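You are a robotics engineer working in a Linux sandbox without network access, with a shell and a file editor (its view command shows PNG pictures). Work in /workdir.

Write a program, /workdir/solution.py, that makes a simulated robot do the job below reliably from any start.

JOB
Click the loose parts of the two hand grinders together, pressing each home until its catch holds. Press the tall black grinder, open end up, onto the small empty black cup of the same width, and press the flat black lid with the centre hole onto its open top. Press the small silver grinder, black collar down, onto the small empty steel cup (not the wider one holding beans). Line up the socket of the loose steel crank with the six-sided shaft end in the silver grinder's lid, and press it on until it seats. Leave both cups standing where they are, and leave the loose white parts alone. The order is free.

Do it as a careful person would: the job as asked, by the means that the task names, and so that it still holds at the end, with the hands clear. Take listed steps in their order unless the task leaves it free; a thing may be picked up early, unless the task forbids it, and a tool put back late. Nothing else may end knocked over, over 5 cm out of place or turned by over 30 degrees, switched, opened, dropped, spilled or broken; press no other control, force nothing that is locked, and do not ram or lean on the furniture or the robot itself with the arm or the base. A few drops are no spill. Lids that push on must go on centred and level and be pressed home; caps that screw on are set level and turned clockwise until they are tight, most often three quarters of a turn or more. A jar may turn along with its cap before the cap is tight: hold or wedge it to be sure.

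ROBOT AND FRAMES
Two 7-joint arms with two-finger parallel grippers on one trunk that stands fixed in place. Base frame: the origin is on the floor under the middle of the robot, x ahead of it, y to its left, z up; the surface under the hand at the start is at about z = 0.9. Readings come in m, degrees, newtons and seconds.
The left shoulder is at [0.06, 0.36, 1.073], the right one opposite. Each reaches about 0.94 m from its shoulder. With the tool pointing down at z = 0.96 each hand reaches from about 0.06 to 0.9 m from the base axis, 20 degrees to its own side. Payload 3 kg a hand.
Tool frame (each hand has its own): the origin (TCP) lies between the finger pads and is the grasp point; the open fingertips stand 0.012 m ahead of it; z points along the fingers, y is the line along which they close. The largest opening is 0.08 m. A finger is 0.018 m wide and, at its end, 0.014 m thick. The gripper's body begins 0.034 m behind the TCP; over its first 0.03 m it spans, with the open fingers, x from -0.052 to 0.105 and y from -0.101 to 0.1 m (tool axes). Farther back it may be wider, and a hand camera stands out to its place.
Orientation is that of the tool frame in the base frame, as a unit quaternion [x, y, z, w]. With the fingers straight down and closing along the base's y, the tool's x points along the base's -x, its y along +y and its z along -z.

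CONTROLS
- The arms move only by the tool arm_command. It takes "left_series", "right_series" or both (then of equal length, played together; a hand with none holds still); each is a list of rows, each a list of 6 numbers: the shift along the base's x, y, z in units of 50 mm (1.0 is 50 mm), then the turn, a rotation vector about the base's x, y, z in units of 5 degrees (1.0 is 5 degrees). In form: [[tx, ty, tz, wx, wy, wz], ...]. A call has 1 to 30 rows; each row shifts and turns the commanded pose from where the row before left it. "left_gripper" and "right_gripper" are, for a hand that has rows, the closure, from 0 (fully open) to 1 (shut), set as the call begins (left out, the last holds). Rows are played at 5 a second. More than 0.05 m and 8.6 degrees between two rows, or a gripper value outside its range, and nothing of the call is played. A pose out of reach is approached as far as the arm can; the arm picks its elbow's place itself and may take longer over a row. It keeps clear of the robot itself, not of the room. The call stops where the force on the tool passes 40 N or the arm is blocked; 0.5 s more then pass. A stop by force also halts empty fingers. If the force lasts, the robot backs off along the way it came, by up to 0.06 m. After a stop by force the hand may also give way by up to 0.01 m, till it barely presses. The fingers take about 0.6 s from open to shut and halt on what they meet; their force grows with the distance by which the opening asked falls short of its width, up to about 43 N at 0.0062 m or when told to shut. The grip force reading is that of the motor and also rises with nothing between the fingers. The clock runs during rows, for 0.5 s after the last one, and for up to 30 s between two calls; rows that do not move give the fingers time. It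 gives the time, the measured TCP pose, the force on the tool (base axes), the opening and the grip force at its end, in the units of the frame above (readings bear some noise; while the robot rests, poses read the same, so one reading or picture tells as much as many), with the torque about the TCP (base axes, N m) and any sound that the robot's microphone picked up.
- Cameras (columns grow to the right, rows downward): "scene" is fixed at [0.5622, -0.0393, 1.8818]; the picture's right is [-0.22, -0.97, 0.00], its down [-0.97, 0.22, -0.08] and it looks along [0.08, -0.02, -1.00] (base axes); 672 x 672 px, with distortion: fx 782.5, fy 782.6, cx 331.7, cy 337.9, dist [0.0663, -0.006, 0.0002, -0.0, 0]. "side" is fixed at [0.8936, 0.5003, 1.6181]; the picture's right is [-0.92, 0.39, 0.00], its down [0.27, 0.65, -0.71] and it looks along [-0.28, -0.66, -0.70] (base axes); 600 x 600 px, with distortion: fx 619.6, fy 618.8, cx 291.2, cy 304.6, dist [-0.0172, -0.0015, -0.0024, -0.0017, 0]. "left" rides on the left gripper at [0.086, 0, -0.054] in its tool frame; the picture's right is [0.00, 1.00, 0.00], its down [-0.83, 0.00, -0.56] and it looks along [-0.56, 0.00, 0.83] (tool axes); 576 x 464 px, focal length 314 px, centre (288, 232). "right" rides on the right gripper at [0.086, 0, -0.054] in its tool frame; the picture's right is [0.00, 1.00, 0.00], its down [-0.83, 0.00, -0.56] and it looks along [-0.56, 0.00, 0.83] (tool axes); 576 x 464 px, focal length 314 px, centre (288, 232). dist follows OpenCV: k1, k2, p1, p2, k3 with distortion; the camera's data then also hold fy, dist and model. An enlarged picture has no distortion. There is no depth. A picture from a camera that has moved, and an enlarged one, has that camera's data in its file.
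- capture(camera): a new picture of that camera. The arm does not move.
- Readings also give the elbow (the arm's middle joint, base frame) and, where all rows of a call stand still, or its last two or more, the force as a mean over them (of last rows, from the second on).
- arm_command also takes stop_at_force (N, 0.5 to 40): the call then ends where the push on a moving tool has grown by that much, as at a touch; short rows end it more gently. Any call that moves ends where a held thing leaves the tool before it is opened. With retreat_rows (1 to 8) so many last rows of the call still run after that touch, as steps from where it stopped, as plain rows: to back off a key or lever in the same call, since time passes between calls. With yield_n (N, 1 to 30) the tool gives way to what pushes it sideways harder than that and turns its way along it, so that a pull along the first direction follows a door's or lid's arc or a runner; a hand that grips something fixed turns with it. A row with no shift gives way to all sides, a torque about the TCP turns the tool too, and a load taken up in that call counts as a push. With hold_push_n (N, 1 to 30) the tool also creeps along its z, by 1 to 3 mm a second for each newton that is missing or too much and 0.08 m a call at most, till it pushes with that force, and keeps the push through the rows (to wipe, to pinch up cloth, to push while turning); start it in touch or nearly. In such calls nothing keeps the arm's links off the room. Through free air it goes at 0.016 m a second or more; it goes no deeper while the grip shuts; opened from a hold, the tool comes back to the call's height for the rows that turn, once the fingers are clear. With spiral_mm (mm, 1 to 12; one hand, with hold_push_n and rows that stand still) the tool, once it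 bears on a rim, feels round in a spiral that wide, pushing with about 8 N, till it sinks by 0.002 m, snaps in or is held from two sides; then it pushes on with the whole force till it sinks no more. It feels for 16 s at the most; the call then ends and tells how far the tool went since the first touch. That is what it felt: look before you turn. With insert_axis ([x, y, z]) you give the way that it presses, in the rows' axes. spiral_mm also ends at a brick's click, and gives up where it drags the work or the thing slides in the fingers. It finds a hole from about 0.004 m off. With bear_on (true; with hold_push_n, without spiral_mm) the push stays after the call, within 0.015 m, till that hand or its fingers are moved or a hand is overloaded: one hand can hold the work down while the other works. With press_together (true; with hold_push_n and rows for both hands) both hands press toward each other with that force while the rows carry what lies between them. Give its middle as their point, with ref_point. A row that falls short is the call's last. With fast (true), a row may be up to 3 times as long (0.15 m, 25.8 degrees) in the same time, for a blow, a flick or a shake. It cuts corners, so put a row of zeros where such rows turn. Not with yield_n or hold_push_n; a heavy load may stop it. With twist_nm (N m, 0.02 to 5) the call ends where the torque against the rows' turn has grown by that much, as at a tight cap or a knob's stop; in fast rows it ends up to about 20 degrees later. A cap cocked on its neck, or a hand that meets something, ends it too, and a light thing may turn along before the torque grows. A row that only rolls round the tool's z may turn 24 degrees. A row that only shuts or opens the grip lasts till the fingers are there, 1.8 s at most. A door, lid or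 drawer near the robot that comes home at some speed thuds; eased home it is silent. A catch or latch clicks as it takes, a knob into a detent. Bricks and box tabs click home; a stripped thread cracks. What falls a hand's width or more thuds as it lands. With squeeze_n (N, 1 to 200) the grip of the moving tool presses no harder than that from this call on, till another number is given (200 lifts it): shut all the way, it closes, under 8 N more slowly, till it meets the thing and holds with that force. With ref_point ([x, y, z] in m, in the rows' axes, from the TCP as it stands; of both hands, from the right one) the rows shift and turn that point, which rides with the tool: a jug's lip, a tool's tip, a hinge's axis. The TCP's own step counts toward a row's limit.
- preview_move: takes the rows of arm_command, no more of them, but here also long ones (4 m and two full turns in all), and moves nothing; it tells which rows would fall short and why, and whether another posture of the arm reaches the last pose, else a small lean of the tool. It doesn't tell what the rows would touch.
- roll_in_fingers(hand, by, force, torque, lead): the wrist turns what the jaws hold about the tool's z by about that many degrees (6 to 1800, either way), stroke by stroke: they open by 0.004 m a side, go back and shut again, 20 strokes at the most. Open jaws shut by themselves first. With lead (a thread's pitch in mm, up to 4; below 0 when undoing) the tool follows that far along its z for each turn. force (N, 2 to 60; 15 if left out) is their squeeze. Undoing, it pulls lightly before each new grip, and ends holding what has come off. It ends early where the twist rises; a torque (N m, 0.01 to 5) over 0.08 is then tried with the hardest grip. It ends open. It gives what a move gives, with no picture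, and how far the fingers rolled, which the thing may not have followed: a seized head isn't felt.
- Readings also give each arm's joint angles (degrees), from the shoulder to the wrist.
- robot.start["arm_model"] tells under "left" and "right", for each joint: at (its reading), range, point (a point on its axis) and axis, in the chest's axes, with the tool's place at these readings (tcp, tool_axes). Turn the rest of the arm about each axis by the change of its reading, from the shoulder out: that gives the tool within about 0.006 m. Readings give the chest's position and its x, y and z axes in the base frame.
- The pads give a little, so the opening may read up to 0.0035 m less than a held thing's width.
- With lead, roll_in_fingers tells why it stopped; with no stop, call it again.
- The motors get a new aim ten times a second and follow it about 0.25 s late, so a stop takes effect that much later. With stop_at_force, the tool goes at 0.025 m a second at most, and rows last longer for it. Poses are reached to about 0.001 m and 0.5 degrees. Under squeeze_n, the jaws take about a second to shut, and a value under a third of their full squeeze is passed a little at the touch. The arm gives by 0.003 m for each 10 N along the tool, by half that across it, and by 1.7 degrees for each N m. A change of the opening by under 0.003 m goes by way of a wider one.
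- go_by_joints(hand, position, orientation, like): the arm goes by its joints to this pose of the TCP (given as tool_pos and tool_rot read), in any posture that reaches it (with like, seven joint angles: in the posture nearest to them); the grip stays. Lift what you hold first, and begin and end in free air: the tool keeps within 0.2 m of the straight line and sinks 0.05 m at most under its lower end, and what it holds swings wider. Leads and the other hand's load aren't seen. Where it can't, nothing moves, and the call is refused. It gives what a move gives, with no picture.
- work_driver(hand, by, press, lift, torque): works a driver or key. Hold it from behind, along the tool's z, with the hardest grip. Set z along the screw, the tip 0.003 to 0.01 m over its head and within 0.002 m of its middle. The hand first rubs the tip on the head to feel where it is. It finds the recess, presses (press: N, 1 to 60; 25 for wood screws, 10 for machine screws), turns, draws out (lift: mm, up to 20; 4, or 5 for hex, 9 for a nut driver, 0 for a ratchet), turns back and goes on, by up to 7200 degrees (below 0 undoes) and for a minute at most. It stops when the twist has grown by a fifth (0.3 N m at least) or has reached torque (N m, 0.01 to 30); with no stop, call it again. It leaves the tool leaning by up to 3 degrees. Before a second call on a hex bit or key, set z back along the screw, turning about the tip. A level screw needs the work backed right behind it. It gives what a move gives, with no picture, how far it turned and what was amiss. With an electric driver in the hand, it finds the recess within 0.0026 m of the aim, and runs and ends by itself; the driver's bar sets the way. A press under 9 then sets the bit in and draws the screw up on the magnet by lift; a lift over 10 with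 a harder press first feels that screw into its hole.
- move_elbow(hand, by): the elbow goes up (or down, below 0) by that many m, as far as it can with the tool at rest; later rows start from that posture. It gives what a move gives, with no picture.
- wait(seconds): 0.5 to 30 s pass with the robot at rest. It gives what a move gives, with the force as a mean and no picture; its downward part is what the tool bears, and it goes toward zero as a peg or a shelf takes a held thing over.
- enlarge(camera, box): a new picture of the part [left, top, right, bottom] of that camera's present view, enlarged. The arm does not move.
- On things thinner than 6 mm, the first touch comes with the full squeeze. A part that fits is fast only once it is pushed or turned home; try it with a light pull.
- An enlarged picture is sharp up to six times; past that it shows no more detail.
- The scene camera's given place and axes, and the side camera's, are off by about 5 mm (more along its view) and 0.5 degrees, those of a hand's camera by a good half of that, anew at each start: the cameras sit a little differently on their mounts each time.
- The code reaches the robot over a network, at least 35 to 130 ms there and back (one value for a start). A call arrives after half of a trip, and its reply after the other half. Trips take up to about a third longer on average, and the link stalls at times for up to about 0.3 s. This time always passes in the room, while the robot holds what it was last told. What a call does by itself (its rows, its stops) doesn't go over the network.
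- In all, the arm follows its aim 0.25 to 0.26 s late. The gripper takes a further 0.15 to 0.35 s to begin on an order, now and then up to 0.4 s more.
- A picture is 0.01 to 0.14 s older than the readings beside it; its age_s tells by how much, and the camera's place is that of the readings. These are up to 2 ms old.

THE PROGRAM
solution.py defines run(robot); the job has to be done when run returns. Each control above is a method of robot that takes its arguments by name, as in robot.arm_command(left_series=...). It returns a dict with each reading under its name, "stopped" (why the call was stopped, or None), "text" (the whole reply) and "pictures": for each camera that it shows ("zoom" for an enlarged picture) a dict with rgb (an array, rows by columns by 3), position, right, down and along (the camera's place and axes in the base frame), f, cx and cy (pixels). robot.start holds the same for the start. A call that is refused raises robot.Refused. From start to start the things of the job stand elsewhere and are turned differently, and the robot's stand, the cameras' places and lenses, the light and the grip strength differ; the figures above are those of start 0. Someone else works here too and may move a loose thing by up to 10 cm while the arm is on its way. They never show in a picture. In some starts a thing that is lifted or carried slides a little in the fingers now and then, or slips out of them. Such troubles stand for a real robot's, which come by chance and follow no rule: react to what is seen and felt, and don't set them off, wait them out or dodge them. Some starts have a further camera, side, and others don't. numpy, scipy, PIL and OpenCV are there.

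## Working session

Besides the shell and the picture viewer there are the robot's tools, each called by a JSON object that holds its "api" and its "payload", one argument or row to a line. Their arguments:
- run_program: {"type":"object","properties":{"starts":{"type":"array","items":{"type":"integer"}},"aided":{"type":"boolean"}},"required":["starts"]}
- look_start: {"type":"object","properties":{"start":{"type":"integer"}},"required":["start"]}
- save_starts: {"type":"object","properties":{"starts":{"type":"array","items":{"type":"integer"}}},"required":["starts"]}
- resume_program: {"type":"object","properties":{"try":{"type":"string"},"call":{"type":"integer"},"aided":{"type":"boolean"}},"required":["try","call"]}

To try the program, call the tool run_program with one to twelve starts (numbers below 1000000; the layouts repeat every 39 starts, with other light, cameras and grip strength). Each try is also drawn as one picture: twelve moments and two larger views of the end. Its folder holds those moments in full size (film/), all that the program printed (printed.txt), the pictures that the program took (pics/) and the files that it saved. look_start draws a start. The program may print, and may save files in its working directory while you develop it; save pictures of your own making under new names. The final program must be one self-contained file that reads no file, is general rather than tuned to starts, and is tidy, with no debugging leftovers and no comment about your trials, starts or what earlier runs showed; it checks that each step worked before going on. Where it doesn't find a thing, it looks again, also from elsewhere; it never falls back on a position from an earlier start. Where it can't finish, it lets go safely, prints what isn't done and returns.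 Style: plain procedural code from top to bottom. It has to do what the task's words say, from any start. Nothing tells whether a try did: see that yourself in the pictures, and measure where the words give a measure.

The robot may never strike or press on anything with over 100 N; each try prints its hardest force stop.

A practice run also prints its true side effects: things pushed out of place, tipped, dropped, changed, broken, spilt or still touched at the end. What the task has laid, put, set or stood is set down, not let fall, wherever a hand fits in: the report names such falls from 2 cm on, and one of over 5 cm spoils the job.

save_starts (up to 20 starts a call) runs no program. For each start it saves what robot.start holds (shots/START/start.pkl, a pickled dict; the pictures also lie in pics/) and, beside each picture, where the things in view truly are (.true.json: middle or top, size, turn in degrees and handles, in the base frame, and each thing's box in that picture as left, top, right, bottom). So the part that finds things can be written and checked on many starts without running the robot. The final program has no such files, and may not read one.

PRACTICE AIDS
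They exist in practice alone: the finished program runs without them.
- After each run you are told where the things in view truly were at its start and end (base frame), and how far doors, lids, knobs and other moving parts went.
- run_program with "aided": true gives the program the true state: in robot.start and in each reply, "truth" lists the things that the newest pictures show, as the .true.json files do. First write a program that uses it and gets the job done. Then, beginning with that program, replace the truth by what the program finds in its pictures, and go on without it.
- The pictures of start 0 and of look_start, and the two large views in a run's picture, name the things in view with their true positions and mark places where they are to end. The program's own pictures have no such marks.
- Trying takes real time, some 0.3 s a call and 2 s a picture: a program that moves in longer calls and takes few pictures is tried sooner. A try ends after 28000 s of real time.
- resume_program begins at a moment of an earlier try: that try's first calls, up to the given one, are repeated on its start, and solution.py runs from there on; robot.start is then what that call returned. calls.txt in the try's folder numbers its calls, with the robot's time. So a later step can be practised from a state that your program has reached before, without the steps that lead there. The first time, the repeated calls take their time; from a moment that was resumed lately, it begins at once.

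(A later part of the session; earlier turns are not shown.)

{"api": "run_program", "payload": {
  "starts": [139,140,141,142,143,144,145,146,147,148,149,150]
}}

```text
start 139: the program ran to its end; ended at 503 s after 237 calls; force stops 0; side effects: none; picture: runs/072_start139/film.png
truly, at the start (base frame, m): tall grinder catch cup middle [0.681, 0.084, 0.926], turned -141.0 degrees; tall coffee grinder middle [0.71, 0.01, 0.973], turned 90.0 degrees; small grinder catch cup middle [0.836, -0.028, 0.926], turned 9.0 degrees; small grinder hex drive middle [0.69, -0.25, 0.998], turned 90.0 degrees; small grinder lid middle [0.69, -0.25, 1.0], turned 90.0 degrees; small coffee grinder middle [0.69, -0.25, 0.961], turned 90.0 degrees; small grinder crank handle middle [0.56, -0.131, 0.902], turned 90.0 degrees; plunger middle [0.599, 0.455, 1.023], turned 110.0 degrees; tall grinder lid middle [0.67, 0.28, 0.906], turned 90.0 degrees; small grinder crank knob middle [0.56, -0.08, 0.923], turned to -0.0 degrees (shut 0.0, open 360.0); tall grinder shaft middle [0.71, 0.01, 0.957], turned to -0.0 degrees (shut 0.0, open 360.0); coffee press middle [0.59, 0.48, 0.986], turned 110.0 degrees; glass succulent planter middle [0.59, -0.56, 0.942], turned 90.0 degrees; small grinder click washer middle [0.825, -0.142, 0.902], turned 105.0 degrees; small grinder adjustment nut middle [0.855, -0.162, 0.903], turned 130.0 degrees; small grinder ring burr middle [0.843, -0.096, 0.907], turned -12.0 degrees
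truly, at the end (base frame, m): tall grinder catch cup middle [0.68, 0.085, 0.926], turned -141.0 degrees; tall coffee grinder middle [0.68, 0.085, 1.002], turned 90.0 degrees; small grinder catch cup middle [0.837, -0.028, 0.926], turned 9.0 degrees; small grinder hex drive middle [0.837, -0.028, 1.027], turned 90.0 degrees; plunger middle [0.599, 0.455, 1.023], turned 110.0 degrees; coffee press middle [0.59, 0.48, 0.986], turned 110.0 degrees; glass succulent planter middle [0.59, -0.56, 0.942], turned 90.0 degrees; tall grinder lid middle [0.68, 0.085, 1.054], turned 90.0 degrees
truly, parts that move: small grinder crank knob turns from 0 (shut) to 360 (open) degrees: -0 at the start, -0 to -0 on the way, -0 at the end; tall grinder shaft turns from 0 (shut) to 360 (open) degrees: -0 at the start, -0 to -0 on the way, -0 at the end; kitchen scale tare button slides from 0 (shut) to 2 (open) mm: -0 at the start, -0 to -0 on the way, -0 at the end; small grinder shaft turns from 0 (shut) to 360 (open) degrees: -0 at the start, -0 to -0 on the way, -0 at the end
the silver grinder has clicked onto the steel cup
the black grinder has clicked onto the black cup
the lid has clicked onto the black grinder
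the crank has clicked onto the silver grinder

start 140: the program ran to its end; ended at 654 s after 307 calls; force stops 0; side effects: none; picture: runs/072_start140/film.png
truly, at the start (base frame, m): tall grinder catch cup middle [0.603, 0.098, 0.926], turned -38.0 degrees; tall coffee grinder middle [0.76, 0.01, 0.973], turned 90.0 degrees; small grinder catch cup middle [0.83, 0.036, 0.926], turned -78.0 degrees; small grinder hex drive middle [0.74, -0.25, 0.998], turned 90.0 degrees; small grinder lid middle [0.74, -0.25, 1.0], turned 90.0 degrees; plunger middle [0.649, 0.455, 1.023], turned 110.0 degrees; tall grinder lid middle [0.72, 0.28, 0.906], turned 90.0 degrees; small grinder crank handle middle [0.61, -0.131, 0.902], turned 90.0 degrees; small grinder crank knob middle [0.61, -0.08, 0.923], turned to -0.0 degrees (shut 0.0, open 360.0); small coffee grinder middle [0.74, -0.25, 0.961], turned 90.0 degrees; tall grinder shaft middle [0.76, 0.01, 0.957], turned to -0.0 degrees (shut 0.0, open 360.0); coffee press middle [0.64, 0.48, 0.986], turned 110.0 degrees; tall grinder ring burr middle [0.76, 0.01, 0.918], turned 90.0 degrees; tall grinder cone burr middle [0.76, 0.01, 0.918], turned 90.0 degrees
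truly, at the end (base frame, m): tall grinder catch cup middle [0.603, 0.098, 0.926], turned -38.0 degrees; tall coffee grinder middle [0.603, 0.098, 1.002], turned 90.0 degrees; small grinder catch cup middle [0.83, 0.036, 0.926], turned -78.0 degrees; small grinder hex drive middle [0.83, 0.036, 1.027], turned 138.0 degrees; plunger middle [0.649, 0.455, 1.023], turned 110.0 degrees; tall grinder lid middle [0.603, 0.098, 1.054], turned 5.0 degrees; coffee press middle [0.64, 0.48, 0.986], turned 110.0 degrees
truly, parts that move: small grinder crank knob turns from 0 (shut) to 360 (open) degrees: -0 at the start, -0 to 0.2 on the way, 0.2 at the end; tall grinder shaft turns from 0 (shut) to 360 (open) degrees: -0 at the start, -0 to -0 on the way, -0 at the end; kitchen scale tare button slides from 0 (shut) to 2 (open) mm: -0 at the start, -0 to -0 on the way, -0 at the end; small grinder shaft turns from 0 (shut) to 360 (open) degrees: -0 at the start, -0 to -0 on the way, -0 at the end
the black grinder has clicked onto the black cup
the silver grinder has clicked onto the steel cup
the lid has clicked onto the black grinder
setback: the crank slipped out of the fingers
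the crank has clicked onto the silver grinder

start 141: the program ran to its end; ended at 472 s after 230 calls; force stops 0; side effects: none; picture: runs/072_start141/film.png
truly, at the start (base frame, m): tall grinder catch cup middle [0.67, 0.101, 0.926], turned -86.0 degrees; tall coffee grinder middle [0.76, -0.04, 0.973], turned 90.0 degrees; small grinder catch cup middle [0.795, -0.211, 0.926], turned 124.0 degrees; small grinder hex drive middle [0.74, -0.3, 0.998], turned 90.0 degrees; small grinder lid middle [0.74, -0.3, 1.0], turned 90.0 degrees; plunger middle [0.649, 0.405, 1.023], turned 110.0 degrees; small grinder crank handle middle [0.61, -0.181, 0.902], turned 90.0 degrees; small coffee grinder middle [0.74, -0.3, 0.961], turned 90.0 degrees; small grinder crank knob middle [0.61, -0.13, 0.923], turned to -0.0 degrees (shut 0.0, open 360.0); tall grinder lid middle [0.72, 0.23, 0.906], turned 90.0 degrees; coffee press middle [0.64, 0.43, 0.986], turned 110.0 degrees; tall grinder shaft middle [0.76, -0.04, 0.957], turned to -0.0 degrees (shut 0.0, open 360.0); tall grinder ring burr middle [0.76, -0.04, 0.918], turned 90.0 degrees; tall grinder cone burr middle [0.76, -0.04, 0.918], turned 90.0 degrees; glass succulent planter middle [0.64, -0.61, 0.942], turned 90.0 degrees; small grinder click washer middle [0.875, -0.192, 0.902], turned 105.0 degrees
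truly, at the end (base frame, m): tall grinder catch cup middle [0.67, 0.101, 0.926], turned -86.0 degrees; tall coffee grinder middle [0.67, 0.101, 1.002], turned 102.0 degrees; small grinder catch cup middle [0.794, -0.211, 0.926], turned 124.0 degrees; small grinder hex drive middle [0.794, -0.211, 1.027], turned 102.0 degrees; plunger middle [0.649, 0.405, 1.023], turned 110.0 degrees; coffee press middle [0.64, 0.43, 0.986], turned 110.0 degrees; tall grinder lid middle [0.67, 0.101, 1.054], turned 54.0 degrees
truly, parts that move: small grinder crank knob turns from 0 (shut) to 360 (open) degrees: -0 at the start, -0 to 0.1 on the way, 0.1 at the end; tall grinder shaft turns from 0 (shut) to 360 (open) degrees: -0 at the start, -0 to -0 on the way, 0 at the end; kitchen scale tare button slides from 0 (shut) to 2 (open) mm: -0 at the start, -0 to -0 on the way, -0 at the end
the black grinder has clicked onto the black cup
the lid has clicked onto the black grinder
the silver grinder has clicked onto the steel cup
the crank has clicked onto the silver grinder

start 142: the program ran to its end; ended at 472 s after 236 calls; force stops 0; side effects: none; picture: runs/072_start142/film.png
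truly, at the start (base frame, m): tall grinder catch cup middle [0.809, 0.149, 0.926], turned 100.0 degrees; tall coffee grinder middle [0.76, 0.06, 0.973], turned 90.0 degrees; small grinder catch cup middle [0.646, -0.24, 0.926], turned -47.0 degrees; small grinder hex drive middle [0.74, -0.2, 0.998], turned 90.0 degrees; small grinder lid middle [0.74, -0.2, 1.0], turned 90.0 degrees; small coffee grinder middle [0.74, -0.2, 0.961], turned 90.0 degrees; small grinder crank handle middle [0.61, -0.081, 0.902], turned 90.0 degrees; small grinder crank knob middle [0.61, -0.03, 0.923], turned to -0.0 degrees (shut 0.0, open 360.0); tall grinder shaft middle [0.76, 0.06, 0.957], turned to -0.0 degrees (shut 0.0, open 360.0); plunger middle [0.649, 0.505, 1.023], turned 110.0 degrees; tall grinder lid middle [0.72, 0.33, 0.906], turned 90.0 degrees; tall grinder ring burr middle [0.76, 0.06, 0.918], turned 90.0 degrees; tall grinder cone burr middle [0.76, 0.06, 0.918], turned 90.0 degrees; glass succulent planter middle [0.64, -0.51, 0.942], turned 90.0 degrees; coffee press middle [0.64, 0.53, 0.986], turned 110.0 degrees; small grinder click washer middle [0.875, -0.092, 0.902], turned 105.0 degrees
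truly, at the end (base frame, m): tall grinder catch cup middle [0.809, 0.149, 0.926], turned 100.0 degrees; tall coffee grinder middle [0.809, 0.149, 1.002], turned 102.0 degrees; small grinder catch cup middle [0.646, -0.239, 0.926], turned -47.0 degrees; small grinder hex drive middle [0.646, -0.239, 1.027], turned 90.0 degrees; plunger middle [0.649, 0.505, 1.023], turned 110.0 degrees; small grinder lid middle [0.646, -0.239, 1.03], turned 90.0 degrees; small coffee grinder middle [0.646, -0.239, 0.99], turned 90.0 degrees; small grinder crank handle middle [0.688, -0.215, 1.037], turned 29.0 degrees; coffee press middle [0.64, 0.53, 0.986], turned 110.0 degrees; small grinder crank knob middle [0.729, -0.193, 1.067], turned to 0.3 degrees (shut 0.0, open 360.0); glass succulent planter middle [0.64, -0.51, 0.942], turned 90.0 degrees
truly, parts that move: small grinder crank knob turns from 0 (shut) to 360 (open) degrees: -0 at the start, -0 to 0.3 on the way, 0.3 at the end; tall grinder shaft turns from 0 (shut) to 360 (open) degrees: -0 at the start, -0 to -0 on the way, -0 at the end; tall grinder burr spring slides from 0 (shut) to 2 (open) mm: 0 at the start, 0 to 0 on the way, 0 at the end
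the black grinder has clicked onto the black cup
the lid has clicked onto the black grinder
the silver grinder has clicked onto the steel cup
the crank has clicked onto the silver grinder

start 143: the program ran to its end; ended at 577 s after 253 calls; force stops 0; side effects: none; picture: runs/072_start143/film.png
truly, at the start (base frame, m): tall grinder catch cup middle [0.749, 0.157, 0.926], turned -65.0 degrees; tall coffee grinder middle [0.81, 0.06, 0.973], turned 90.0 degrees; small grinder catch cup middle [0.679, 0.046, 0.926], turned 145.0 degrees; small grinder hex drive middle [0.79, -0.2, 0.998], turned 90.0 degrees; small grinder crank handle middle [0.66, -0.081, 0.902], turned 90.0 degrees; small grinder lid middle [0.79, -0.2, 1.0], turned 90.0 degrees; small grinder crank knob middle [0.66, -0.03, 0.923], turned to -0.0 degrees (shut 0.0, open 360.0); small coffee grinder middle [0.79, -0.2, 0.961], turned 90.0 degrees; plunger middle [0.699, 0.505, 1.023], turned 110.0 degrees; tall grinder lid middle [0.77, 0.33, 0.906], turned 90.0 degrees; tall grinder shaft middle [0.81, 0.06, 0.957], turned to -0.0 degrees (shut 0.0, open 360.0); coffee press middle [0.69, 0.53, 0.986], turned 110.0 degrees; glass succulent planter middle [0.69, -0.51, 0.942], turned 90.0 degrees
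truly, at the end (base frame, m): tall grinder catch cup middle [0.748, 0.158, 0.926], turned -65.0 degrees; tall coffee grinder middle [0.748, 0.158, 1.002], turned 102.0 degrees; small grinder catch cup middle [0.679, 0.046, 0.926], turned 145.0 degrees; small grinder hex drive middle [0.679, 0.046, 1.027], turned 114.0 degrees; plunger middle [0.699, 0.505, 1.023], turned 110.0 degrees
truly, parts that move: small grinder crank knob turns from 0 (shut) to 360 (open) degrees: -0 at the start, -0 to -0 on the way, -0 at the end; tall grinder shaft turns from 0 (shut) to 360 (open) degrees: -0 at the start, -0 to -0 on the way, -0 at the end
the black grinder has clicked onto the black cup
setback: the lid slipped out of the fingers
the lid has clicked onto the black grinder
the silver grinder has clicked onto the steel cup
the crank has clicked onto the silver grinder

start 144: the program ran to its end; ended at 500 s after 236 calls; force stops 0; side effects: none; picture: runs/072_start144/film.png
truly, at the start (base frame, m): tall grinder catch cup middle [0.824, -0.05, 0.926], turned -89.0 degrees; tall coffee grinder middle [0.76, 0.01, 0.973], turned 90.0 degrees; small grinder catch cup middle [0.832, 0.065, 0.926], turned -29.0 degrees; small grinder hex drive middle [0.74, -0.25, 0.998], turned 90.0 degrees; small grinder lid middle [0.74, -0.25, 1.0], turned 90.0 degrees; small coffee grinder middle [0.74, -0.25, 0.961], turned 90.0 degrees; small grinder crank handle middle [0.61, -0.131, 0.902], turned 90.0 degrees; small grinder crank knob middle [0.61, -0.08, 0.923], turned to -0.0 degrees (shut 0.0, open 360.0); plunger middle [0.649, 0.455, 1.023], turned 110.0 degrees; tall grinder shaft middle [0.76, 0.01, 0.957], turned to -0.0 degrees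 (shut 0.0, open 360.0); tall grinder lid middle [0.72, 0.28, 0.906], turned 90.0 degrees; tall grinder ring burr middle [0.76, 0.01, 0.918], turned 90.0 degrees; tall grinder cone burr middle [0.76, 0.01, 0.918], turned 90.0 degrees; small grinder click washer middle [0.876, -0.141, 0.902], turned 105.0 degrees; glass succulent planter middle [0.64, -0.56, 0.942], turned 90.0 degrees; coffee press middle [0.64, 0.48, 0.986], turned 110.0 degrees
truly, at the end (base frame, m): tall grinder catch cup middle [0.824, -0.05, 0.926], turned -89.0 degrees; tall coffee grinder middle [0.824, -0.05, 1.002], turned 90.0 degrees; small grinder catch cup middle [0.832, 0.065, 0.926], turned -29.0 degrees; small grinder hex drive middle [0.832, 0.065, 1.027], turned 102.0 degrees; plunger middle [0.649, 0.455, 1.023], turned 110.0 degrees; coffee press middle [0.64, 0.48, 0.986], turned 110.0 degrees
truly, parts that move: small grinder crank knob turns from 0 (shut) to 360 (open) degrees: -0 at the start, -0.1 to 0.1 on the way, -0.1 at the end; tall grinder shaft turns from 0 (shut) to 360 (open) degrees: -0 at the start, -0 to -0 on the way, 0 at the end; tall grinder burr spring slides from 0 (shut) to 2 (open) mm: 0 at the start, 0 to 0 on the way, 0 at the end
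the black grinder has clicked onto the black cup
the lid has clicked onto the black grinder
the silver grinder has clicked onto the steel cup
the crank has clicked onto the silver grinder

start 145: the program ran to its end; ended at 486 s after 239 calls; force stops 0; side effects: none; picture: runs/072_start145/film.png
truly, at the start (base frame, m): tall grinder catch cup middle [0.837, 0.027, 0.926], turned -160.0 degrees; tall coffee grinder middle [0.71, 0.01, 0.973], turned 90.0 degrees; small grinder catch cup middle [0.632, -0.097, 0.926], turned -100.0 degrees; small grinder hex drive middle [0.69, -0.25, 0.998], turned 90.0 degrees; small grinder lid middle [0.69, -0.25, 1.0], turned 90.0 degrees; small coffee grinder middle [0.69, -0.25, 0.961], turned 90.0 degrees; plunger middle [0.599, 0.455, 1.023], turned 110.0 degrees; tall grinder lid middle [0.67, 0.28, 0.906], turned 90.0 degrees; tall grinder shaft middle [0.71, 0.01, 0.957], turned to -0.0 degrees (shut 0.0, open 360.0); small grinder crank handle middle [0.56, -0.131, 0.902], turned 90.0 degrees; tall grinder ring burr middle [0.71, 0.01, 0.918], turned 90.0 degrees; small grinder crank knob middle [0.56, -0.08, 0.923], turned to -0.0 degrees (shut 0.0, open 360.0); glass succulent planter middle [0.59, -0.56, 0.942], turned 90.0 degrees; coffee press middle [0.59, 0.48, 0.986], turned 110.0 degrees; small grinder click washer middle [0.826, -0.141, 0.902], turned 105.0 degrees; small grinder adjustment nut middle [0.855, -0.162, 0.903], turned 130.0 degrees
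truly, at the end (base frame, m): tall grinder catch cup middle [0.837, 0.027, 0.926], turned -161.0 degrees; tall coffee grinder middle [0.837, 0.027, 1.002], turned 90.0 degrees; small grinder catch cup middle [0.632, -0.097, 0.926], turned -100.0 degrees; small grinder hex drive middle [0.632, -0.097, 1.027], turned 102.0 degrees; plunger middle [0.599, 0.455, 1.023], turned 110.0 degrees; coffee press middle [0.59, 0.48, 0.986], turned 110.0 degrees; small grinder lid middle [0.632, -0.097, 1.03], turned 102.0 degrees; glass succulent planter middle [0.59, -0.56, 0.942], turned 90.0 degrees
truly, parts that move: tall grinder shaft turns from 0 (shut) to 360 (open) degrees: -0 at the start, -0 to -0 on the way, -0 at the end; small grinder crank knob turns from 0 (shut) to 360 (open) degrees: -0 at the start, -0 to 0.1 on the way, 0.1 at the end; kitchen scale tare button slides from 0 (shut) to 2 (open) mm: -0 at the start, -0 to -0 on the way, -0 at the end; small grinder shaft turns from 0 (shut) to 360 (open) degrees: -0 at the start, -0 to -0 on the way, -0 at the end; tall grinder burr spring slides from 0 (shut) to 2 (open) mm: 0 at the start, 0 to 0 on the way, 0 at the end
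the black grinder has clicked onto the black cup
the lid has clicked onto the black grinder
the silver grinder has clicked onto the steel cup
the crank has clicked onto the silver grinder

start 146: the program ran to its end; ended at 528 s after 286 calls; force stops 0; side effects: none; picture: runs/072_start146/film.png
truly, at the start (base frame, m): tall grinder catch cup middle [0.609, 0.122, 0.926], turned -149.0 degrees; tall coffee grinder middle [0.76, 0.01, 0.973], turned 90.0 degrees; small grinder catch cup middle [0.592, -0.257, 0.926], turned 142.0 degrees; small grinder hex drive middle [0.74, -0.25, 0.998], turned 90.0 degrees; tall grinder shaft middle [0.76, 0.01, 0.957], turned to -0.0 degrees (shut 0.0, open 360.0); tall grinder lid middle [0.72, 0.28, 0.906], turned 90.0 degrees; tall grinder ring burr middle [0.76, 0.01, 0.918], turned 90.0 degrees; tall grinder cone burr middle [0.76, 0.01, 0.918], turned 90.0 degrees; plunger middle [0.649, 0.455, 1.023], turned 110.0 degrees; small grinder lid middle [0.74, -0.25, 1.0], turned 90.0 degrees; small grinder crank knob middle [0.61, -0.08, 0.923], turned to -0.0 degrees (shut 0.0, open 360.0); small coffee grinder middle [0.74, -0.25, 0.961], turned 90.0 degrees; coffee press middle [0.64, 0.48, 0.986], turned 110.0 degrees; small grinder crank handle middle [0.61, -0.131, 0.902], turned 90.0 degrees; steel dosing cup middle [1.0, 0.17, 0.93], turned 90.0 degrees; small grinder ring burr middle [0.893, -0.096, 0.907], turned -12.0 degrees
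truly, at the end (base frame, m): tall grinder catch cup middle [0.61, 0.123, 0.926], turned -150.0 degrees; tall coffee grinder middle [0.61, 0.123, 1.002], turned 90.0 degrees; small grinder catch cup middle [0.592, -0.257, 0.926], turned 142.0 degrees; small grinder hex drive middle [0.592, -0.256, 1.027], turned 90.0 degrees; small grinder lid middle [0.592, -0.256, 1.03], turned 90.0 degrees; plunger middle [0.649, 0.455, 1.023], turned 110.0 degrees; small grinder crank handle middle [0.634, -0.233, 1.037], turned 29.0 degrees; small coffee grinder middle [0.592, -0.257, 0.99], turned 90.0 degrees; small grinder crank knob middle [0.675, -0.21, 1.067], turned to 0.1 degrees (shut 0.0, open 360.0); tall grinder lid middle [0.61, 0.123, 1.054], turned 77.0 degrees; coffee press middle [0.64, 0.48, 0.986], turned 110.0 degrees
truly, parts that move: tall grinder shaft turns from 0 (shut) to 360 (open) degrees: -0 at the start, -0 to -0 on the way, -0 at the end; small grinder crank knob turns from 0 (shut) to 360 (open) degrees: -0 at the start, -0 to 0.1 on the way, 0.1 at the end; small grinder shaft turns from 0 (shut) to 360 (open) degrees: -0 at the start, -0 to -0 on the way, -0 at the end
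the black grinder has clicked onto the black cup
the lid has clicked onto the black grinder
the silver grinder has clicked onto the steel cup
the crank has clicked onto the silver grinder

start 147: the program ran to its end; ended at 489 s after 257 calls; force stops 0; side effects: none; picture: runs/072_start147/film.png
truly, at the start (base frame, m): tall grinder catch cup middle [0.669, 0.159, 0.926], turned 128.0 degrees; tall coffee grinder middle [0.71, 0.01, 0.973], turned 90.0 degrees; small grinder catch cup middle [0.727, -0.163, 0.926], turned 172.0 degrees; small grinder hex drive middle [0.69, -0.25, 0.998], turned 90.0 degrees; small grinder lid middle [0.69, -0.25, 1.0], turned 90.0 degrees; plunger middle [0.599, 0.455, 1.023], turned 110.0 degrees; small coffee grinder middle [0.69, -0.25, 0.961], turned 90.0 degrees; tall grinder lid middle [0.67, 0.28, 0.906], turned 90.0 degrees; tall grinder shaft middle [0.71, 0.01, 0.957], turned to -0.0 degrees (shut 0.0, open 360.0); small grinder crank handle middle [0.56, -0.131, 0.902], turned 90.0 degrees; coffee press middle [0.59, 0.48, 0.986], turned 110.0 degrees; small grinder crank knob middle [0.56, -0.08, 0.923], turned to -0.0 degrees (shut 0.0, open 360.0); glass succulent planter middle [0.59, -0.56, 0.942], turned 90.0 degrees; small grinder click washer middle [0.825, -0.142, 0.902], turned 105.0 degrees
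truly, at the end (base frame, m): tall grinder catch cup middle [0.669, 0.16, 0.926], turned 128.0 degrees; tall coffee grinder middle [0.669, 0.16, 1.002], turned 138.0 degrees; small grinder catch cup middle [0.727, -0.163, 0.926], turned 173.0 degrees; small grinder hex drive middle [0.727, -0.163, 1.027], turned 90.0 degrees; plunger middle [0.599, 0.455, 1.023], turned 110.0 degrees; coffee press middle [0.59, 0.48, 0.986], turned 110.0 degrees; tall grinder lid middle [0.669, 0.16, 1.054], turned 19.0 degrees; glass succulent planter middle [0.59, -0.56, 0.942], turned 90.0 degrees
truly, parts that move: tall grinder shaft turns from 0 (shut) to 360 (open) degrees: -0 at the start, -0 to -0 on the way, -0 at the end; small grinder crank knob turns from 0 (shut) to 360 (open) degrees: -0 at the start, -0 to -0 on the way, 0 at the end; kitchen scale tare button slides from 0 (shut) to 2 (open) mm: -0 at the start, -0 to -0 on the way, -0 at the end; small grinder shaft turns from 0 (shut) to 360 (open) degrees: -0 at the start, -0 to -0 on the way, -0 at the end
the black grinder has clicked onto the black cup
the lid has clicked onto the black grinder
the silver grinder has clicked onto the steel cup
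the crank has clicked onto the silver grinder

start 148: the program ran to its end; ended at 554 s after 302 calls; force stops 0; side effects: none; picture: runs/072_start148/film.png
truly, at the start (base frame, m): tall grinder catch cup middle [0.761, 0.035, 0.926], turned -117.0 degrees; tall coffee grinder middle [0.71, -0.04, 0.973], turned 90.0 degrees; small grinder catch cup middle [0.543, -0.073, 0.926], turned -137.0 degrees; small grinder hex drive middle [0.69, -0.3, 0.998], turned 90.0 degrees; plunger middle [0.599, 0.405, 1.023], turned 110.0 degrees; small grinder lid middle [0.69, -0.3, 1.0], turned 90.0 degrees; tall grinder lid middle [0.67, 0.23, 0.906], turned 90.0 degrees; small coffee grinder middle [0.69, -0.3, 0.961], turned 90.0 degrees; coffee press middle [0.59, 0.43, 0.986], turned 110.0 degrees; tall grinder shaft middle [0.71, -0.04, 0.957], turned to -0.0 degrees (shut 0.0, open 360.0); small grinder crank handle middle [0.56, -0.181, 0.902], turned 90.0 degrees; small grinder crank knob middle [0.56, -0.13, 0.923], turned to -0.0 degrees (shut 0.0, open 360.0); glass succulent planter middle [0.59, -0.61, 0.942], turned 90.0 degrees; kitchen scale middle [0.89, 0.31, 0.909], turned 90.0 degrees
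truly, at the end (base frame, m): tall grinder catch cup middle [0.759, 0.034, 0.926], turned -117.0 degrees; tall coffee grinder middle [0.759, 0.034, 1.002], turned 102.0 degrees; small grinder catch cup middle [0.543, -0.073, 0.926], turned -137.0 degrees; small grinder hex drive middle [0.543, -0.073, 1.027], turned 126.0 degrees; plunger middle [0.599, 0.405, 1.023], turned 110.0 degrees; coffee press middle [0.59, 0.43, 0.986], turned 110.0 degrees; small grinder lid middle [0.543, -0.073, 1.03], turned 126.0 degrees; small grinder crank handle middle [0.592, -0.068, 1.037], turned 6.0 degrees; small coffee grinder middle [0.543, -0.073, 0.99], turned 126.0 degrees; small grinder crank knob middle [0.638, -0.062, 1.067], turned to 0.2 degrees (shut 0.0, open 360.0)
truly, parts that move: tall grinder shaft turns from 0 (shut) to 360 (open) degrees: -0 at the start, -0 to -0 on the way, 0 at the end; small grinder crank knob turns from 0 (shut) to 360 (open) degrees: -0 at the start, -0 to 0.2 on the way, 0.2 at the end; kitchen scale tare button slides from 0 (shut) to 2 (open) mm: -0 at the start, -0 to -0 on the way, -0 at the end; small grinder shaft turns from 0 (shut) to 360 (open) degrees: 0 at the start, 0 to 0 on the way, 0 at the end
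the black grinder has clicked onto the black cup
the silver grinder has clicked onto the steel cup
the lid has clicked onto the black grinder
the crank has clicked onto the silver grinder

start 149: the program ran to its end; ended at 619 s after 291 calls; force stops 0; side effects: none; picture: runs/072_start149/film.png
truly, at the start (base frame, m): tall grinder catch cup middle [0.89, 0.08, 0.926], turned 25.0 degrees; tall coffee grinder middle [0.71, 0.01, 0.973], turned 90.0 degrees; small grinder catch cup middle [0.733, 0.077, 0.926], turned 83.0 degrees; small grinder hex drive middle [0.69, -0.25, 0.998], turned 90.0 degrees; small grinder lid middle [0.69, -0.25, 1.0], turned 90.0 degrees; plunger middle [0.599, 0.455, 1.023], turned 110.0 degrees; small coffee grinder middle [0.69, -0.25, 0.961], turned 90.0 degrees; small grinder crank handle middle [0.56, -0.131, 0.902], turned 90.0 degrees; small grinder crank knob middle [0.56, -0.08, 0.923], turned to -0.0 degrees (shut 0.0, open 360.0); coffee press middle [0.59, 0.48, 0.986], turned 110.0 degrees; tall grinder lid middle [0.67, 0.28, 0.906], turned 90.0 degrees; tall grinder shaft middle [0.71, 0.01, 0.957], turned to -0.0 degrees (shut 0.0, open 360.0); tall grinder ring burr middle [0.71, 0.01, 0.918], turned 90.0 degrees
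truly, at the end (base frame, m): tall grinder catch cup middle [0.831, 0.084, 0.926], turned 31.0 degrees; tall coffee grinder middle [0.831, 0.084, 1.002], turned 102.0 degrees; small grinder catch cup middle [0.733, 0.077, 0.926], turned 83.0 degrees; small grinder hex drive middle [0.733, 0.077, 1.027], turned 92.0 degrees; plunger middle [0.599, 0.455, 1.023], turned 110.0 degrees; coffee press middle [0.59, 0.48, 0.986], turned 110.0 degrees; glass succulent planter middle [0.59, -0.56, 0.942], turned 90.0 degrees
truly, parts that move: small grinder crank knob turns from 0 (shut) to 360 (open) degrees: -0 at the start, -0 to -0 on the way, -0 at the end; tall grinder shaft turns from 0 (shut) to 360 (open) degrees: -0 at the start, -0 to -0 on the way, -0 at the end; kitchen scale tare button slides from 0 (shut) to 2 (open) mm: -0 at the start, -0 to -0 on the way, -0 at the end; small grinder shaft turns from 0 (shut) to 360 (open) degrees: -0 at the start, -0 to -0 on the way, -0 at the end; tall grinder burr spring slides from 0 (shut) to 2 (open) mm: 0 at the start, 0 to 0 on the way, 0 at the end
setback: the black cup is not where it was seen
the black grinder has clicked onto the black cup
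the silver grinder has clicked onto the steel cup
the lid has clicked onto the black grinder
the crank has clicked onto the silver grinder

start 150: the program ran to its end; ended at 579 s after 261 calls; force stops 0; side effects: none; picture: runs/072_start150/film.png
truly, at the start (base frame, m): tall grinder catch cup middle [0.651, 0.064, 0.926], turned 76.0 degrees; tall coffee grinder middle [0.76, 0.06, 0.973], turned 90.0 degrees; small grinder catch cup middle [0.782, 0.15, 0.926], turned -168.0 degrees; small grinder hex drive middle [0.74, -0.2, 0.998], turned 90.0 degrees; small grinder lid middle [0.74, -0.2, 1.0], turned 90.0 degrees; small coffee grinder middle [0.74, -0.2, 0.961], turned 90.0 degrees; small grinder crank handle middle [0.61, -0.081, 0.902], turned 90.0 degrees; small grinder crank knob middle [0.61, -0.03, 0.923], turned to -0.0 degrees (shut 0.0, open 360.0); plunger middle [0.649, 0.505, 1.023], turned 110.0 degrees; tall grinder shaft middle [0.76, 0.06, 0.957], turned to -0.0 degrees (shut 0.0, open 360.0); small grinder click washer middle [0.876, -0.091, 0.902], turned 105.0 degrees; tall grinder lid middle [0.72, 0.33, 0.906], turned 90.0 degrees; tall grinder ring burr middle [0.76, 0.06, 0.918], turned 90.0 degrees; small grinder adjustment nut middle [0.905, -0.112, 0.903], turned 130.0 degrees; tall grinder cone burr middle [0.76, 0.06, 0.918], turned 90.0 degrees; small grinder ring burr middle [0.893, -0.046, 0.907], turned -12.0 degrees
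truly, at the end (base frame, m): tall grinder catch cup middle [0.651, 0.064, 0.926], turned 76.0 degrees; tall coffee grinder middle [0.651, 0.064, 1.002], turned 90.0 degrees; small grinder catch cup middle [0.781, 0.151, 0.926], turned -169.0 degrees; small grinder hex drive middle [0.781, 0.151, 1.027], turned 78.0 degrees; plunger middle [0.649, 0.505, 1.023], turned 110.0 degrees; coffee press middle [0.64, 0.53, 0.986], turned 110.0 degrees; glass succulent planter middle [0.64, -0.51, 0.942], turned 90.0 degrees; tall grinder lid middle [0.651, 0.064, 1.055], turned 66.0 degrees
truly, parts that move: small grinder crank knob turns from 0 (shut) to 360 (open) degrees: -0 at the start, -0.6 to -0 on the way, -0.5 at the end; tall grinder shaft turns from 0 (shut) to 360 (open) degrees: -0 at the start, -0 to -0 on the way, -0 at the end
the black grinder has clicked onto the black cup
the lid has clicked onto the black grinder
the silver grinder has clicked onto the steel cup
setback: the crank slipped out of the fingers
the crank has clicked onto the silver grinder
```

```bash
cd /workdir && cat src/a_base.py
```

```text
"""Click the loose parts of two hand grinders together.

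Each joint is made the same way: find the things, measure the seat and the part
with a hand camera, choose a grip that is in reach and clear of the neighbours,
carry the part over, check how it sits in the fingers, feel it in, press it home.
Lengths are in metres and angles in degrees, in the base frame unless noted.
"""
from itertools import product

import cv2
import numpy as np
from scipy import ndimage
from scipy.optimize import least_squares
from scipy.spatial import ConvexHull
from scipy.spatial.transform import Rotation

# ---------------------------------------------------------------- the robot

HANDS = ("left", "right")
SHOULDER = {"left": np.array([0.06, 0.36, 1.073]), "right": np.array([0.06, -0.36, 1.073])}
WRIST_SIGN = {"left": -1, "right": 1}   # the two wrists turn farthest in opposite senses
WRIST_RANGE = (-100, 195)               # usable heading of the tool against the arm's own
ARM_LENGTH = 0.708                      # shoulder to wrist, a little short of stretched
UPPER_ARM = 0.3266
FOREARM = 0.3928
ELBOW_KINK = 12.1                       # how much steeper the forearm is than the line from elbow to wrist
PARKED = [0, -42, 0, 130, 0, 92, 0]     # joint angles with the elbow up and the hand drawn back
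PARKING = {hand: np.array([0.38, SHOULDER[hand][1]]) for hand in HANDS}
UP = np.array([0.0, 0.0, 1.0])
POINT_DOWN = np.diag([-1.0, 1.0, -1.0])
CAMERA_PLACE = np.array([0.0861, 0.0, -0.0545])
CAMERA_AXES = np.array([[0, -0.828, -0.5607], [1, 0, 0], [0, -0.5607, 0.828]])
FINGERTIP = 0.012                       # how far the fingertips stand ahead of the TCP
FINGER_WIDTH = 0.018
PALM = 0.031                            # how far behind the TCP a held thing may reach

# Balls (x, y, z, radius) in the tool frame that cover the hand, its camera and the wrist.
HAND_BALLS = np.array(
    [[0, y, z, 0.022] for y in np.linspace(-0.084, 0.084, 9) for z in (-0.052, -0.075, -0.095)]
    + [[-0.038, 0, z, 0.022] for z in (-0.055, -0.072)]
    + [[0.094, 0, -0.066, 0.021], [0.07, 0, -0.078, 0.01], [0.05, 0, -0.086, 0.01]]
    + [[0, y, -0.13, 0.03] for y in (-0.07, 0.07)]
    + [[0, 0, z, 0.05] for z in (-0.135, -0.17, -0.21)])

# ---------------------------------------------------------------- the things

RADIUS = 0.0235                         # of both grinders, their cups and the lid
SHAFT_CORNER = 0.003                    # from the middle of the six-sided shaft end to a corner
SHAFT_DEPTH = 0.002                     # of the shaft end under the silver grinder's top

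# A round thing's origin is the middle of its top, the crank's the top of its socket.
HEIGHT = {"black cup": 0.052, "steel cup": 0.052, "black grinder": 0.1225, "silver grinder": 0.1058,
          "crank": 0.0152, "lid": 0.013}
SEAT = {"black grinder": "black cup", "silver grinder": "steel cup", "lid": "black grinder", "crank": "silver grinder"}
RISE = {"black grinder": 0.0996, "silver grinder": 0.0837, "lid": 0.0095, "crank": 0.004}    # over the seat, at home
TIP = {"black grinder": 0.115, "silver grinder": 0.0985, "lid": 0.013, "crank": 0.0145}      # depth of the leading edge
WIDTH = {"black grinder": 0.0467, "silver grinder": 0.0467, "lid": 0.0457, "crank": 0.0126}  # as the shut jaws read it
HANGING = {"lid": 0.048, "crank": 0.123}   # the fingers' height over the table when it hangs clear from them

# How bright each top is against the wood.
SHADE = {"black cup": (0, 0.3), "steel cup": (0.3, 1), "lid": (0.3, 1), "silver grinder": (0.75, 9),
         "black grinder": (0, 0.75)}

# The circles that show on each thing's top (radii) and round each part's wall (radius, depth).
TOP_RINGS = {"black cup": (0.0235, 0.0224), "steel cup": (0.0235, 0.0224), "black grinder": (0.0235, 0.0209),
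             "silver grinder": (0.0233, 0.0082, 0.0058), "lid": (0.023, 0.0082, 0.0057)}
SIDE_RINGS = {"black grinder": ((RADIUS, 0.0107), (RADIUS, 0.0131), (RADIUS, 0.0992), (0.0218, 0.1148)),
              "silver grinder": ((RADIUS, 0.0073), (RADIUS, 0.0179), (RADIUS, 0.0203), (RADIUS, 0.0832),
                                 (0.0218, 0.0974)),
              "lid": ((RADIUS, 0.0066),)}
UNDER_RINGS = ((RADIUS, 0.0074), (0.0057, 0.0074), (0.0202, 0.013), (0.0183, 0.013))   # on an upturned lid

# The crank's x points to the knob and its z along the socket.
CRANK_PITCH = 11.4                      # it lies with its knob end down by so much
CAP_RADIUS = 0.00435
SOCKET_RADIUS = 0.00495
SOCKET_END = 0.014                      # where the socket's wall ends, short of its bevel
CRANK_SIDE = np.array([[-6.8, 3.5, -0.35], [-5.65, 5.45, -0.35], [0, 6.7, -0.35], [27, 5.95, -0.35],
                       [33, 5.8, 0.85], [52, 6, 7.2], [76, 7.25, 7.2]]) / 1000
CRANK_RIDGES = np.array([[-6.75, 3.5, -2.3], [83, 5, 10.5], [83, 5, 43.5]]) / 1000   # ends of edges across it
KNOB = np.array([0.095, 0, 0.027])      # the middle of the knob, which spins
KNOB_SIZE = np.array([0.028, 0.019, 0.035])
CRANK_BALLS = np.array([[0, 0, -0.007, 0.008], [0.015, 0, -0.001, 0.007], [0.03, 0, -0.001, 0.007],
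                        [0.045, 0, 0.005, 0.007], [0.06, 0, 0.006, 0.007], [0.075, 0, 0.006, 0.008],
                        [0.095, 0, 0.018, 0.017], [0.095, 0, 0.031, 0.017]])

AREA = ([0.4, -0.72], [1.1, 0.72])      # the part of the table that is searched and mapped
# Where the left hand looks at the table from: x, y, heading and lean. The right one mirrors it.
LOOKOUTS = ((0.5, 0.36, -10, -10), (0.56, 0.1, 0, -10), (0.76, 0.1, 180, -22), (0.76, 0.36, -170, -22))
# Lines of sight of a hand camera: length, angle from the tool's z towards the fingers, and angle to the side.
SIGHTS = ((0.15, 44, 0), (0.17, 34, 0), (0.2, 20, 0), (0.24, 36, 0))
LOADED_SIGHTS = ((0.17, 34, 0), (0.2, 20, 0), (0.22, 12, 0), (0.21, 25, -26), (0.21, 25, 26))
SHORT = "out of reach"                  # how a reply tells that a row fell short
TALLEST = 0.26                          # the hands start higher over the table than this
PATIENCE = 20                           # how many setbacks are borne before giving up
FINE = 0.002                            # cell of the maps in which things are sought
COARSE = 0.006                          # cell of the map of everything else on the table

# What the program has learned so far: the last reply, the cameras' true mounts, the
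# table's height, where things stand and what each hand carries.
state = {}


# ---------------------------------------------------------------- geometry

def turn(axes, angles):
    return Rotation.from_euler(axes, angles, degrees=True).as_matrix()


def angle_between(axes, other):
    return np.degrees(Rotation.from_matrix(axes @ other.T).magnitude())


def whim():
    """A small random cost that grows with the setbacks, so that what has failed is not just done again."""
    return min(state["setbacks"], 4) * state["random"].uniform()


def attitude(heading, lean):
    """Tool axes with level jaws; a positive lean points the fingers away from the camera."""
    return turn("ZY", [heading, -lean]) @ POINT_DOWN


def other_hand(hand):
    return HANDS[hand == "left"]


def bearing(hand, place):
    return np.degrees(np.arctan2(place[1] - SHOULDER[hand][1], place[0] - SHOULDER[hand][0]))


def tool_angles(hand, place, axes):
    """Heading, roll and pitch of the tool, the heading unwrapped the way the wrist can turn."""
    angles = Rotation.from_matrix(axes @ POINT_DOWN).as_euler("ZXY", degrees=True)
    ahead, sign = bearing(hand, place), WRIST_SIGN[hand]
    angles[0] = ahead + sign * ((sign * (angles[0] - ahead) + 135) % 360 - 135)
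    return angles


def wrist_place(hand, place, axes):
    flange = place - 0.207 * axes[:, 2]
    out = flange - SHOULDER[hand]
    out = out - (out @ axes[:, 2]) * axes[:, 2]
    return flange - 0.088 * out / np.linalg.norm(out)


def stretch(hand, place, axes):
    return np.linalg.norm(wrist_place(hand, place, axes) - SHOULDER[hand])


def wrist_bend(hand, place, axes):
    """How far the tool points under or beside the forearm's line; the wrist must not bend back past straight."""
    wrist = wrist_place(hand, place, axes) - SHOULDER[hand]
    length, ahead = np.linalg.norm(wrist), wrist * [1, 1, 0] / np.linalg.norm(wrist[:2])
    pitch = (np.arccos((length ** 2 + FOREARM ** 2 - UPPER_ARM ** 2) / (2 * length * FOREARM))
             - np.arcsin(wrist[2] / length) + np.radians(ELBOW_KINK))
    return 0.5 * abs(axes[:, 2] @ np.cross(UP, ahead)) - axes[:, 2] @ (np.sin(pitch) * ahead + np.cos(pitch) * UP)


def in_reach(hand, place, axes):
    for other, spot, other_axes in state["unreached"]:
        if other == hand and np.linalg.norm(spot - place) < 0.06 and np.trace(axes.T @ other_axes) > 2.88:
            return False
    twist = WRIST_SIGN[hand] * (tool_angles(hand, place, axes)[0] - bearing(hand, place))
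    return (WRIST_RANGE[0] <= twist <= WRIST_RANGE[1] and 0.25 < stretch(hand, place, axes) < ARM_LENGTH
            and wrist_bend(hand, place, axes) > 0.12 and np.linalg.norm(place[:2] - PARKING[other_hand(hand)]) > 0.27)


def circle(centre, radius, count=120):
    angle = np.arange(count) * 2 * np.pi / count
    return np.asarray(centre) + radius * np.stack([np.cos(angle), np.sin(angle), 0 * angle], -1)


def placed(balls, place, axes):
    return np.c_[place + balls[:, :3] @ axes.T, balls[:, 3]]


# ---------------------------------------------------------------- keeping clear

def balls_of(name):
    """Balls (x, y, z, radius) in a thing's own frame that cover it."""
    if name == "crank":
        return CRANK_BALLS
    if name == "lid":
        return np.c_[circle(-0.006 * UP, 0.015, 8), np.full(8, 0.009)]
    return np.array([[0, 0, -depth, 0.025] for depth in np.linspace(0.015, HEIGHT[name] - 0.02, 6)])


def is_fallen(name):
    return state["things"][name]["axes"][2, 2] < 0.5


def is_propped(name, axes):
    """Whether a grinder with these axes neither stands nor lies, but leans on something."""
    return "grinder" in name and 0.1 < axes[2, 2] < 0.995


def middle_of(name):
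    return (balls_of(name)[:, :3].min(0) + balls_of(name)[:, :3].max(0)) / 2


def from_edge(places):
    """How far inside the table's outline the places are."""
    return -(places[..., :2] @ state["outline"][:, :2].T + state["outline"][:, 2]).max(-1)


def obstacles(without=()):
    """The things of the job as upright columns (x, y, radius, top)."""
    columns = [np.zeros((0, 4))]
    for name, thing in state["things"].items():
        if name in without:
            continue
        if name == "crank" or is_fallen(name) or is_propped(name, thing["axes"]):
            balls = placed(balls_of(name), thing["place"], thing["axes"])
            columns.append(np.c_[balls[:, :2], balls[:, 3], balls[:, 2] + balls[:, 3]])
        else:
            columns.append([[*thing["place"][:2], RADIUS, thing["place"][2] + 0.007]])
    return np.vstack(columns)


def gaps_to(columns, balls):
    """Each ball's distance from the columns and from everything else that stands on the table."""
    cells = ((balls[:, :3] - [*AREA[0], state["table"]]) / COARSE).T[::-1]
    others = ndimage.map_coordinates(state["room"], cells, order=1, mode="nearest")
    aside = np.linalg.norm(balls[:, None, :2] - columns[:, :2], axis=2) - columns[:, 2]
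    above = balls[:, None, 2] - columns[:, 3]
    things = np.hypot(np.maximum(aside, 0), np.maximum(above, 0)).min(1, initial=1)
    return np.minimum(things, others) - balls[:, 3]


def clearance(hand, place, axes, columns, opening=0.08, load=None):
    """Least distance of the hand, the forearm and the load (balls, tool frame) from the things."""
    fingers = np.array([[0, side * (opening / 2 + out), z, 0.011]
                        for side in (-1, 1) for out, z in ((0.006, 0.004), (0.012, -0.01), (0.019, -0.025))])
    wrist = wrist_place(hand, place, axes)
    back = SHOULDER[hand] + 0.25 * UP - wrist
    bulge = 0.075 * WRIST_SIGN[hand] * np.cross(place - 0.207 * axes[:, 2] - wrist, axes[:, 2]) / 0.088
    forearm = [[*(wrist + aside + back * along / np.linalg.norm(back)), 0.07]
               for along in (0, 0.07, 0.14, 0.21) for aside in (0, bulge)]
    body = np.vstack([placed(HAND_BALLS, place, axes), forearm])
    loose = placed(fingers if load is None else np.vstack([fingers, load]), place, axes)
    over_table = (body[:, 2] - body[:, 3]).min() - state["table"]
    return min(over_table, gaps_to(columns, np.vstack([body, loose])).min())


# ---------------------------------------------------------------- moving

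def tool_pose(hand):
    reply = state["reply"]
    return np.array(reply[hand + "_tool_pos"]), Rotation.from_quat(reply[hand + "_tool_rot"]).as_matrix()


def opening_of(hand):
    return state["reply"][hand + "_finger_gap"]


def listen(reply):
    state["clicks"] += "snap" in reply["text"] or "click" in reply["text"]


def play(robot, hand, rows, **options):
    """Play rows of [shift, turn] and keep track of the pose commanded; return why they were stopped, if so."""
    rows = np.array(rows, float)
    for part in np.split(rows, range(30, len(rows), 30)):
        reply = robot.arm_command(**{hand + "_series": (part / [0.05, 0.05, 0.05, 5, 5, 5]).tolist()}, **options)
        state["reply"], stopped = reply, reply["stopped"] or (SHORT if SHORT in reply["text"] else None)
        listen(reply)
        place, axes = state["aim"][hand]
        for row in part:
            place, axes = place + row[:3], Rotation.from_rotvec(row[3:], degrees=True).as_matrix() @ axes
        state["aim"][hand] = place, axes
        trace(hand, reply, options)  #DBG
        if stopped or "hold_push_n" in options:
            touched = not stopped or "changed by" in stopped
            state["aim"][hand] = tool_pose(hand)[0], axes if touched else tool_pose(hand)[1]
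        if stopped:
            return stopped
    return None


def poses_along(hand, corners, step, twist):
    """Poses along straight lines through the corner poses, the first corner left out."""
    poses = []
    for (place, axes), (next_place, next_axes) in zip(corners, corners[1:]):
        angles, next_angles = tool_angles(hand, place, axes), tool_angles(hand, next_place, next_axes)
        count = int(max(np.linalg.norm(next_place - place) / step, np.linalg.norm(next_angles - angles) / twist)) + 1
        for share in np.arange(1, count + 1) / count:
            poses.append((place + share * (next_place - place),
                          turn("ZXY", angles + share * (next_angles - angles)) @ POINT_DOWN))
    return poses


def move(robot, hand, corners, step=0.035):
    """Move along straight lines through the corner poses; the last row is short, so that it ends true."""
    last, rows = state["aim"][hand], []
    for pose in poses_along(hand, [last] + corners, step, 7.5):
        rows.append(np.r_[pose[0] - last[0], Rotation.from_matrix(pose[1] @ last[1].T).as_rotvec(degrees=True)])
        last = pose
    stopped = play(robot, hand, rows[:-1] + [0.85 * rows[-1], 0.15 * rows[-1], np.zeros(6)])
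    place, axes = state["aim"][hand]
    state["aim"][hand] = place + 0.4 * (tool_pose(hand)[0] - place), axes
    return stopped


def lift(robot, hand, height):
    place, axes = state["aim"][hand]
    move(robot, hand, [(place + height * UP, axes)], step=0.01)


def lower(robot, hand, way, force, step=0.002):
    """Go straight down till the push has grown by the force; say whether it has."""
    count = int(way / step) + 1
    return bool(play(robot, hand, [[0, 0, -way / count, 0, 0, 0]] * count, stop_at_force=force))


def creep(robot, hand, way):
    """Sink with a light push till the tool bears on something; say whether it does within the way."""
    top = tool_pose(hand)[0][2]
    while tool_pose(hand)[0][2] > top - way:
        height = tool_pose(hand)[0][2]
        play(robot, hand, [np.zeros(6)] * 6, hold_push_n=3, insert_axis=[0, 0, -1])
        check_load(hand)
        if height - tool_pose(hand)[0][2] < 0.004:
            return True
    return False


def settle(robot, hand, place, axes, point=np.zeros(3)):
    """Go to the pose, again and again, till a point of the tool truly stands over its place."""
    move(robot, hand, [(place, axes)], step=0.01)
    for _ in range(7):
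        now, now_axes = tool_pose(hand)
        aim = place + (axes - now_axes) @ point
        if np.linalg.norm((now - aim)[:2]) < 0.0004 and abs(now[2] - aim[2]) < 0.0015:
            return
        move(robot, hand, [(aim + 0.003 * UP, axes), (aim, axes)], step=0.01)


def set_jaws(robot, hand, opening, squeeze=200):
    closure = float(np.clip(1 - opening / 0.08, 0, 1))
    play(robot, hand, [np.zeros(6)] * 4, squeeze_n=squeeze, **{hand + "_gripper": closure})


def within_reach(hand, place, axes):
    """The place, drawn towards the shoulder as far as the arm's length asks."""
    inward = (SHOULDER[hand] - place) * [1, 1, 0]
    for _ in range(40):
        if stretch(hand, place, axes) < ARM_LENGTH:
            break
        place = place + 0.005 * inward / np.linalg.norm(inward)
    return place


def route(hand, place, axes):
    """Corner poses of the lowest way to the pose: straight up, across in free air and straight down."""
    held = state["held"][hand]
    columns, load = obstacles(), held["balls"] if held else None
    start, goal, ways = state["aim"][hand], (place, axes), []
    for height in [0, *(state["table"] + np.arange(0.1, 0.41, 0.03))]:
        up, down = ((np.r_[end[0][:2], max(end[0][2], height)], end[1]) for end in (start, goal))
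        legs = [[(within_reach(hand, *pose), pose[1]) for pose in poses_along(hand, leg, 0.02, 7)]
                for leg in ([start, up], [up, down], [down, goal])]
        across = legs[0][-1:] + legs[1]
        room = min(clearance(hand, *pose, columns, opening_of(hand), load) for pose in across)
        if held:
            room = min(room, *((placed(load, *pose) @ [0, 0, 1, -1]).min() - state["table"] for pose in across))
        ways.append((room, sum(legs, [])))
        if room > 0.025:
            break
    return thinned(hand, start, max(ways, key=lambda way: way[0])[1])


def thinned(hand, start, poses):
    """Drop the poses that lie on the straight line between their neighbours."""
    points = np.array([np.r_[place, tool_angles(hand, place, axes) * 0.003] for place, axes in [start] + poses])
    bends = np.linalg.norm(np.diff(points, 2, axis=0), axis=1) > 0.0005
    return [pose for pose, bend in zip(poses, bends) if bend] + poses[-1:]


def travel(robot, hand, place, axes, exact=True):
    """Go to a pose over the things on the table; raises if the hand does not get there, and remembers that."""
    for _ in range(2):
        stopped = move(robot, hand, route(hand, place, axes), step=0.02 if state["held"][hand] else 0.035)
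        check_load(hand)
        if stopped not in (None, SHORT):
            raise RuntimeError(f"the {hand} hand was stopped on its way: {stopped}")
        now, now_axes = tool_pose(hand)
        if np.linalg.norm(now - place) < 0.005 and angle_between(now_axes, axes) < 2:
            return
        state["aim"][hand] = now, now_axes
    state["unreached"].append((hand, place, axes))
    if exact:
        raise RuntimeError(f"the {hand} hand did not reach its place")


def skim(robot, hand, place):
    """Carry the load low towards the place as far as the way is free; say whether it has gone anywhere."""
    (start, axes), columns, free = state["aim"][hand], obstacles(), []
    for pose in poses_along(hand, [(start, axes), (np.r_[place[:2], start[2]], axes)], 0.01, 7):
        room = clearance(hand, *pose, columns, opening_of(hand), state["held"][hand]["balls"])
        if room < 0.03 or not in_reach(hand, *pose):
            break
        free.append(pose)
    if len(free) > 2:
        move(robot, hand, free[-1:], step=0.015)
        check_load(hand)
    return len(free) > 2


def check_load(hand):
    held = state["held"][hand]
    if held and opening_of(hand) < held["width"] - 0.006:
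        state["held"][hand], seat = None, state["things"].get(SEAT[held["name"]])
        if held["name"] != "crank" and seat and np.linalg.norm((tool_pose(hand)[0] - seat["place"])[:2]) < 0.07:
            state["lost over seat"] = hand, held["name"], held["clicks"]
        raise RuntimeError(f"the {held['name']} slipped out of the fingers")


def rise(robot, hand):
    """Go straight up over everything that may stand on the table; a wrist that is at its end is eased first."""
    height = state["table"] + TALLEST
    for _ in range(6):
        place, axes = state["aim"][hand] = tool_pose(hand)
        if place[2] >= height:
            return
        line = poses_along(hand, [(place, axes), (np.r_[place[:2], height + 0.03], axes)], 0.02, 7)
        if move(robot, hand, [(within_reach(hand, *pose), axes) for pose in line]) == SHORT:
            place, axes = tool_pose(hand)
            eased = turn("ZXY", tool_angles(hand, place, axes) * [1, 0.5, 0.5]) @ POINT_DOWN
            move(robot, hand, [(place + 0.005 * UP, eased)])


def park(robot, hand):
    """Bring the empty hand back to where it hides nothing and is out of the other one's way, its elbow up."""
    place, axes = np.r_[PARKING[hand], state["table"] + 0.35], attitude(0, 0)
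    if np.linalg.norm(tool_pose(hand)[0] - place) > 0.01:
        travel(robot, hand, place, axes, exact=False)
    if np.linalg.norm(tool_pose(hand)[0] - place) < 0.02 and abs(state["reply"][hand + "_joint angles"][2]) < 70:
        return
    rise(robot, hand)
    if tool_pose(hand)[0][2] < state["table"] + TALLEST:
        raise RuntimeError(f"the {hand} hand cannot rise")
    state["reply"] = robot.go_by_joints(hand=hand, position=place.tolist(), like=PARKED,
                                        orientation=Rotation.from_matrix(axes).as_quat().tolist())
    state["aim"][hand], state["unreached"] = tool_pose(hand), []
    trace(hand, state["reply"], {"joints": 1})  #DBG
```

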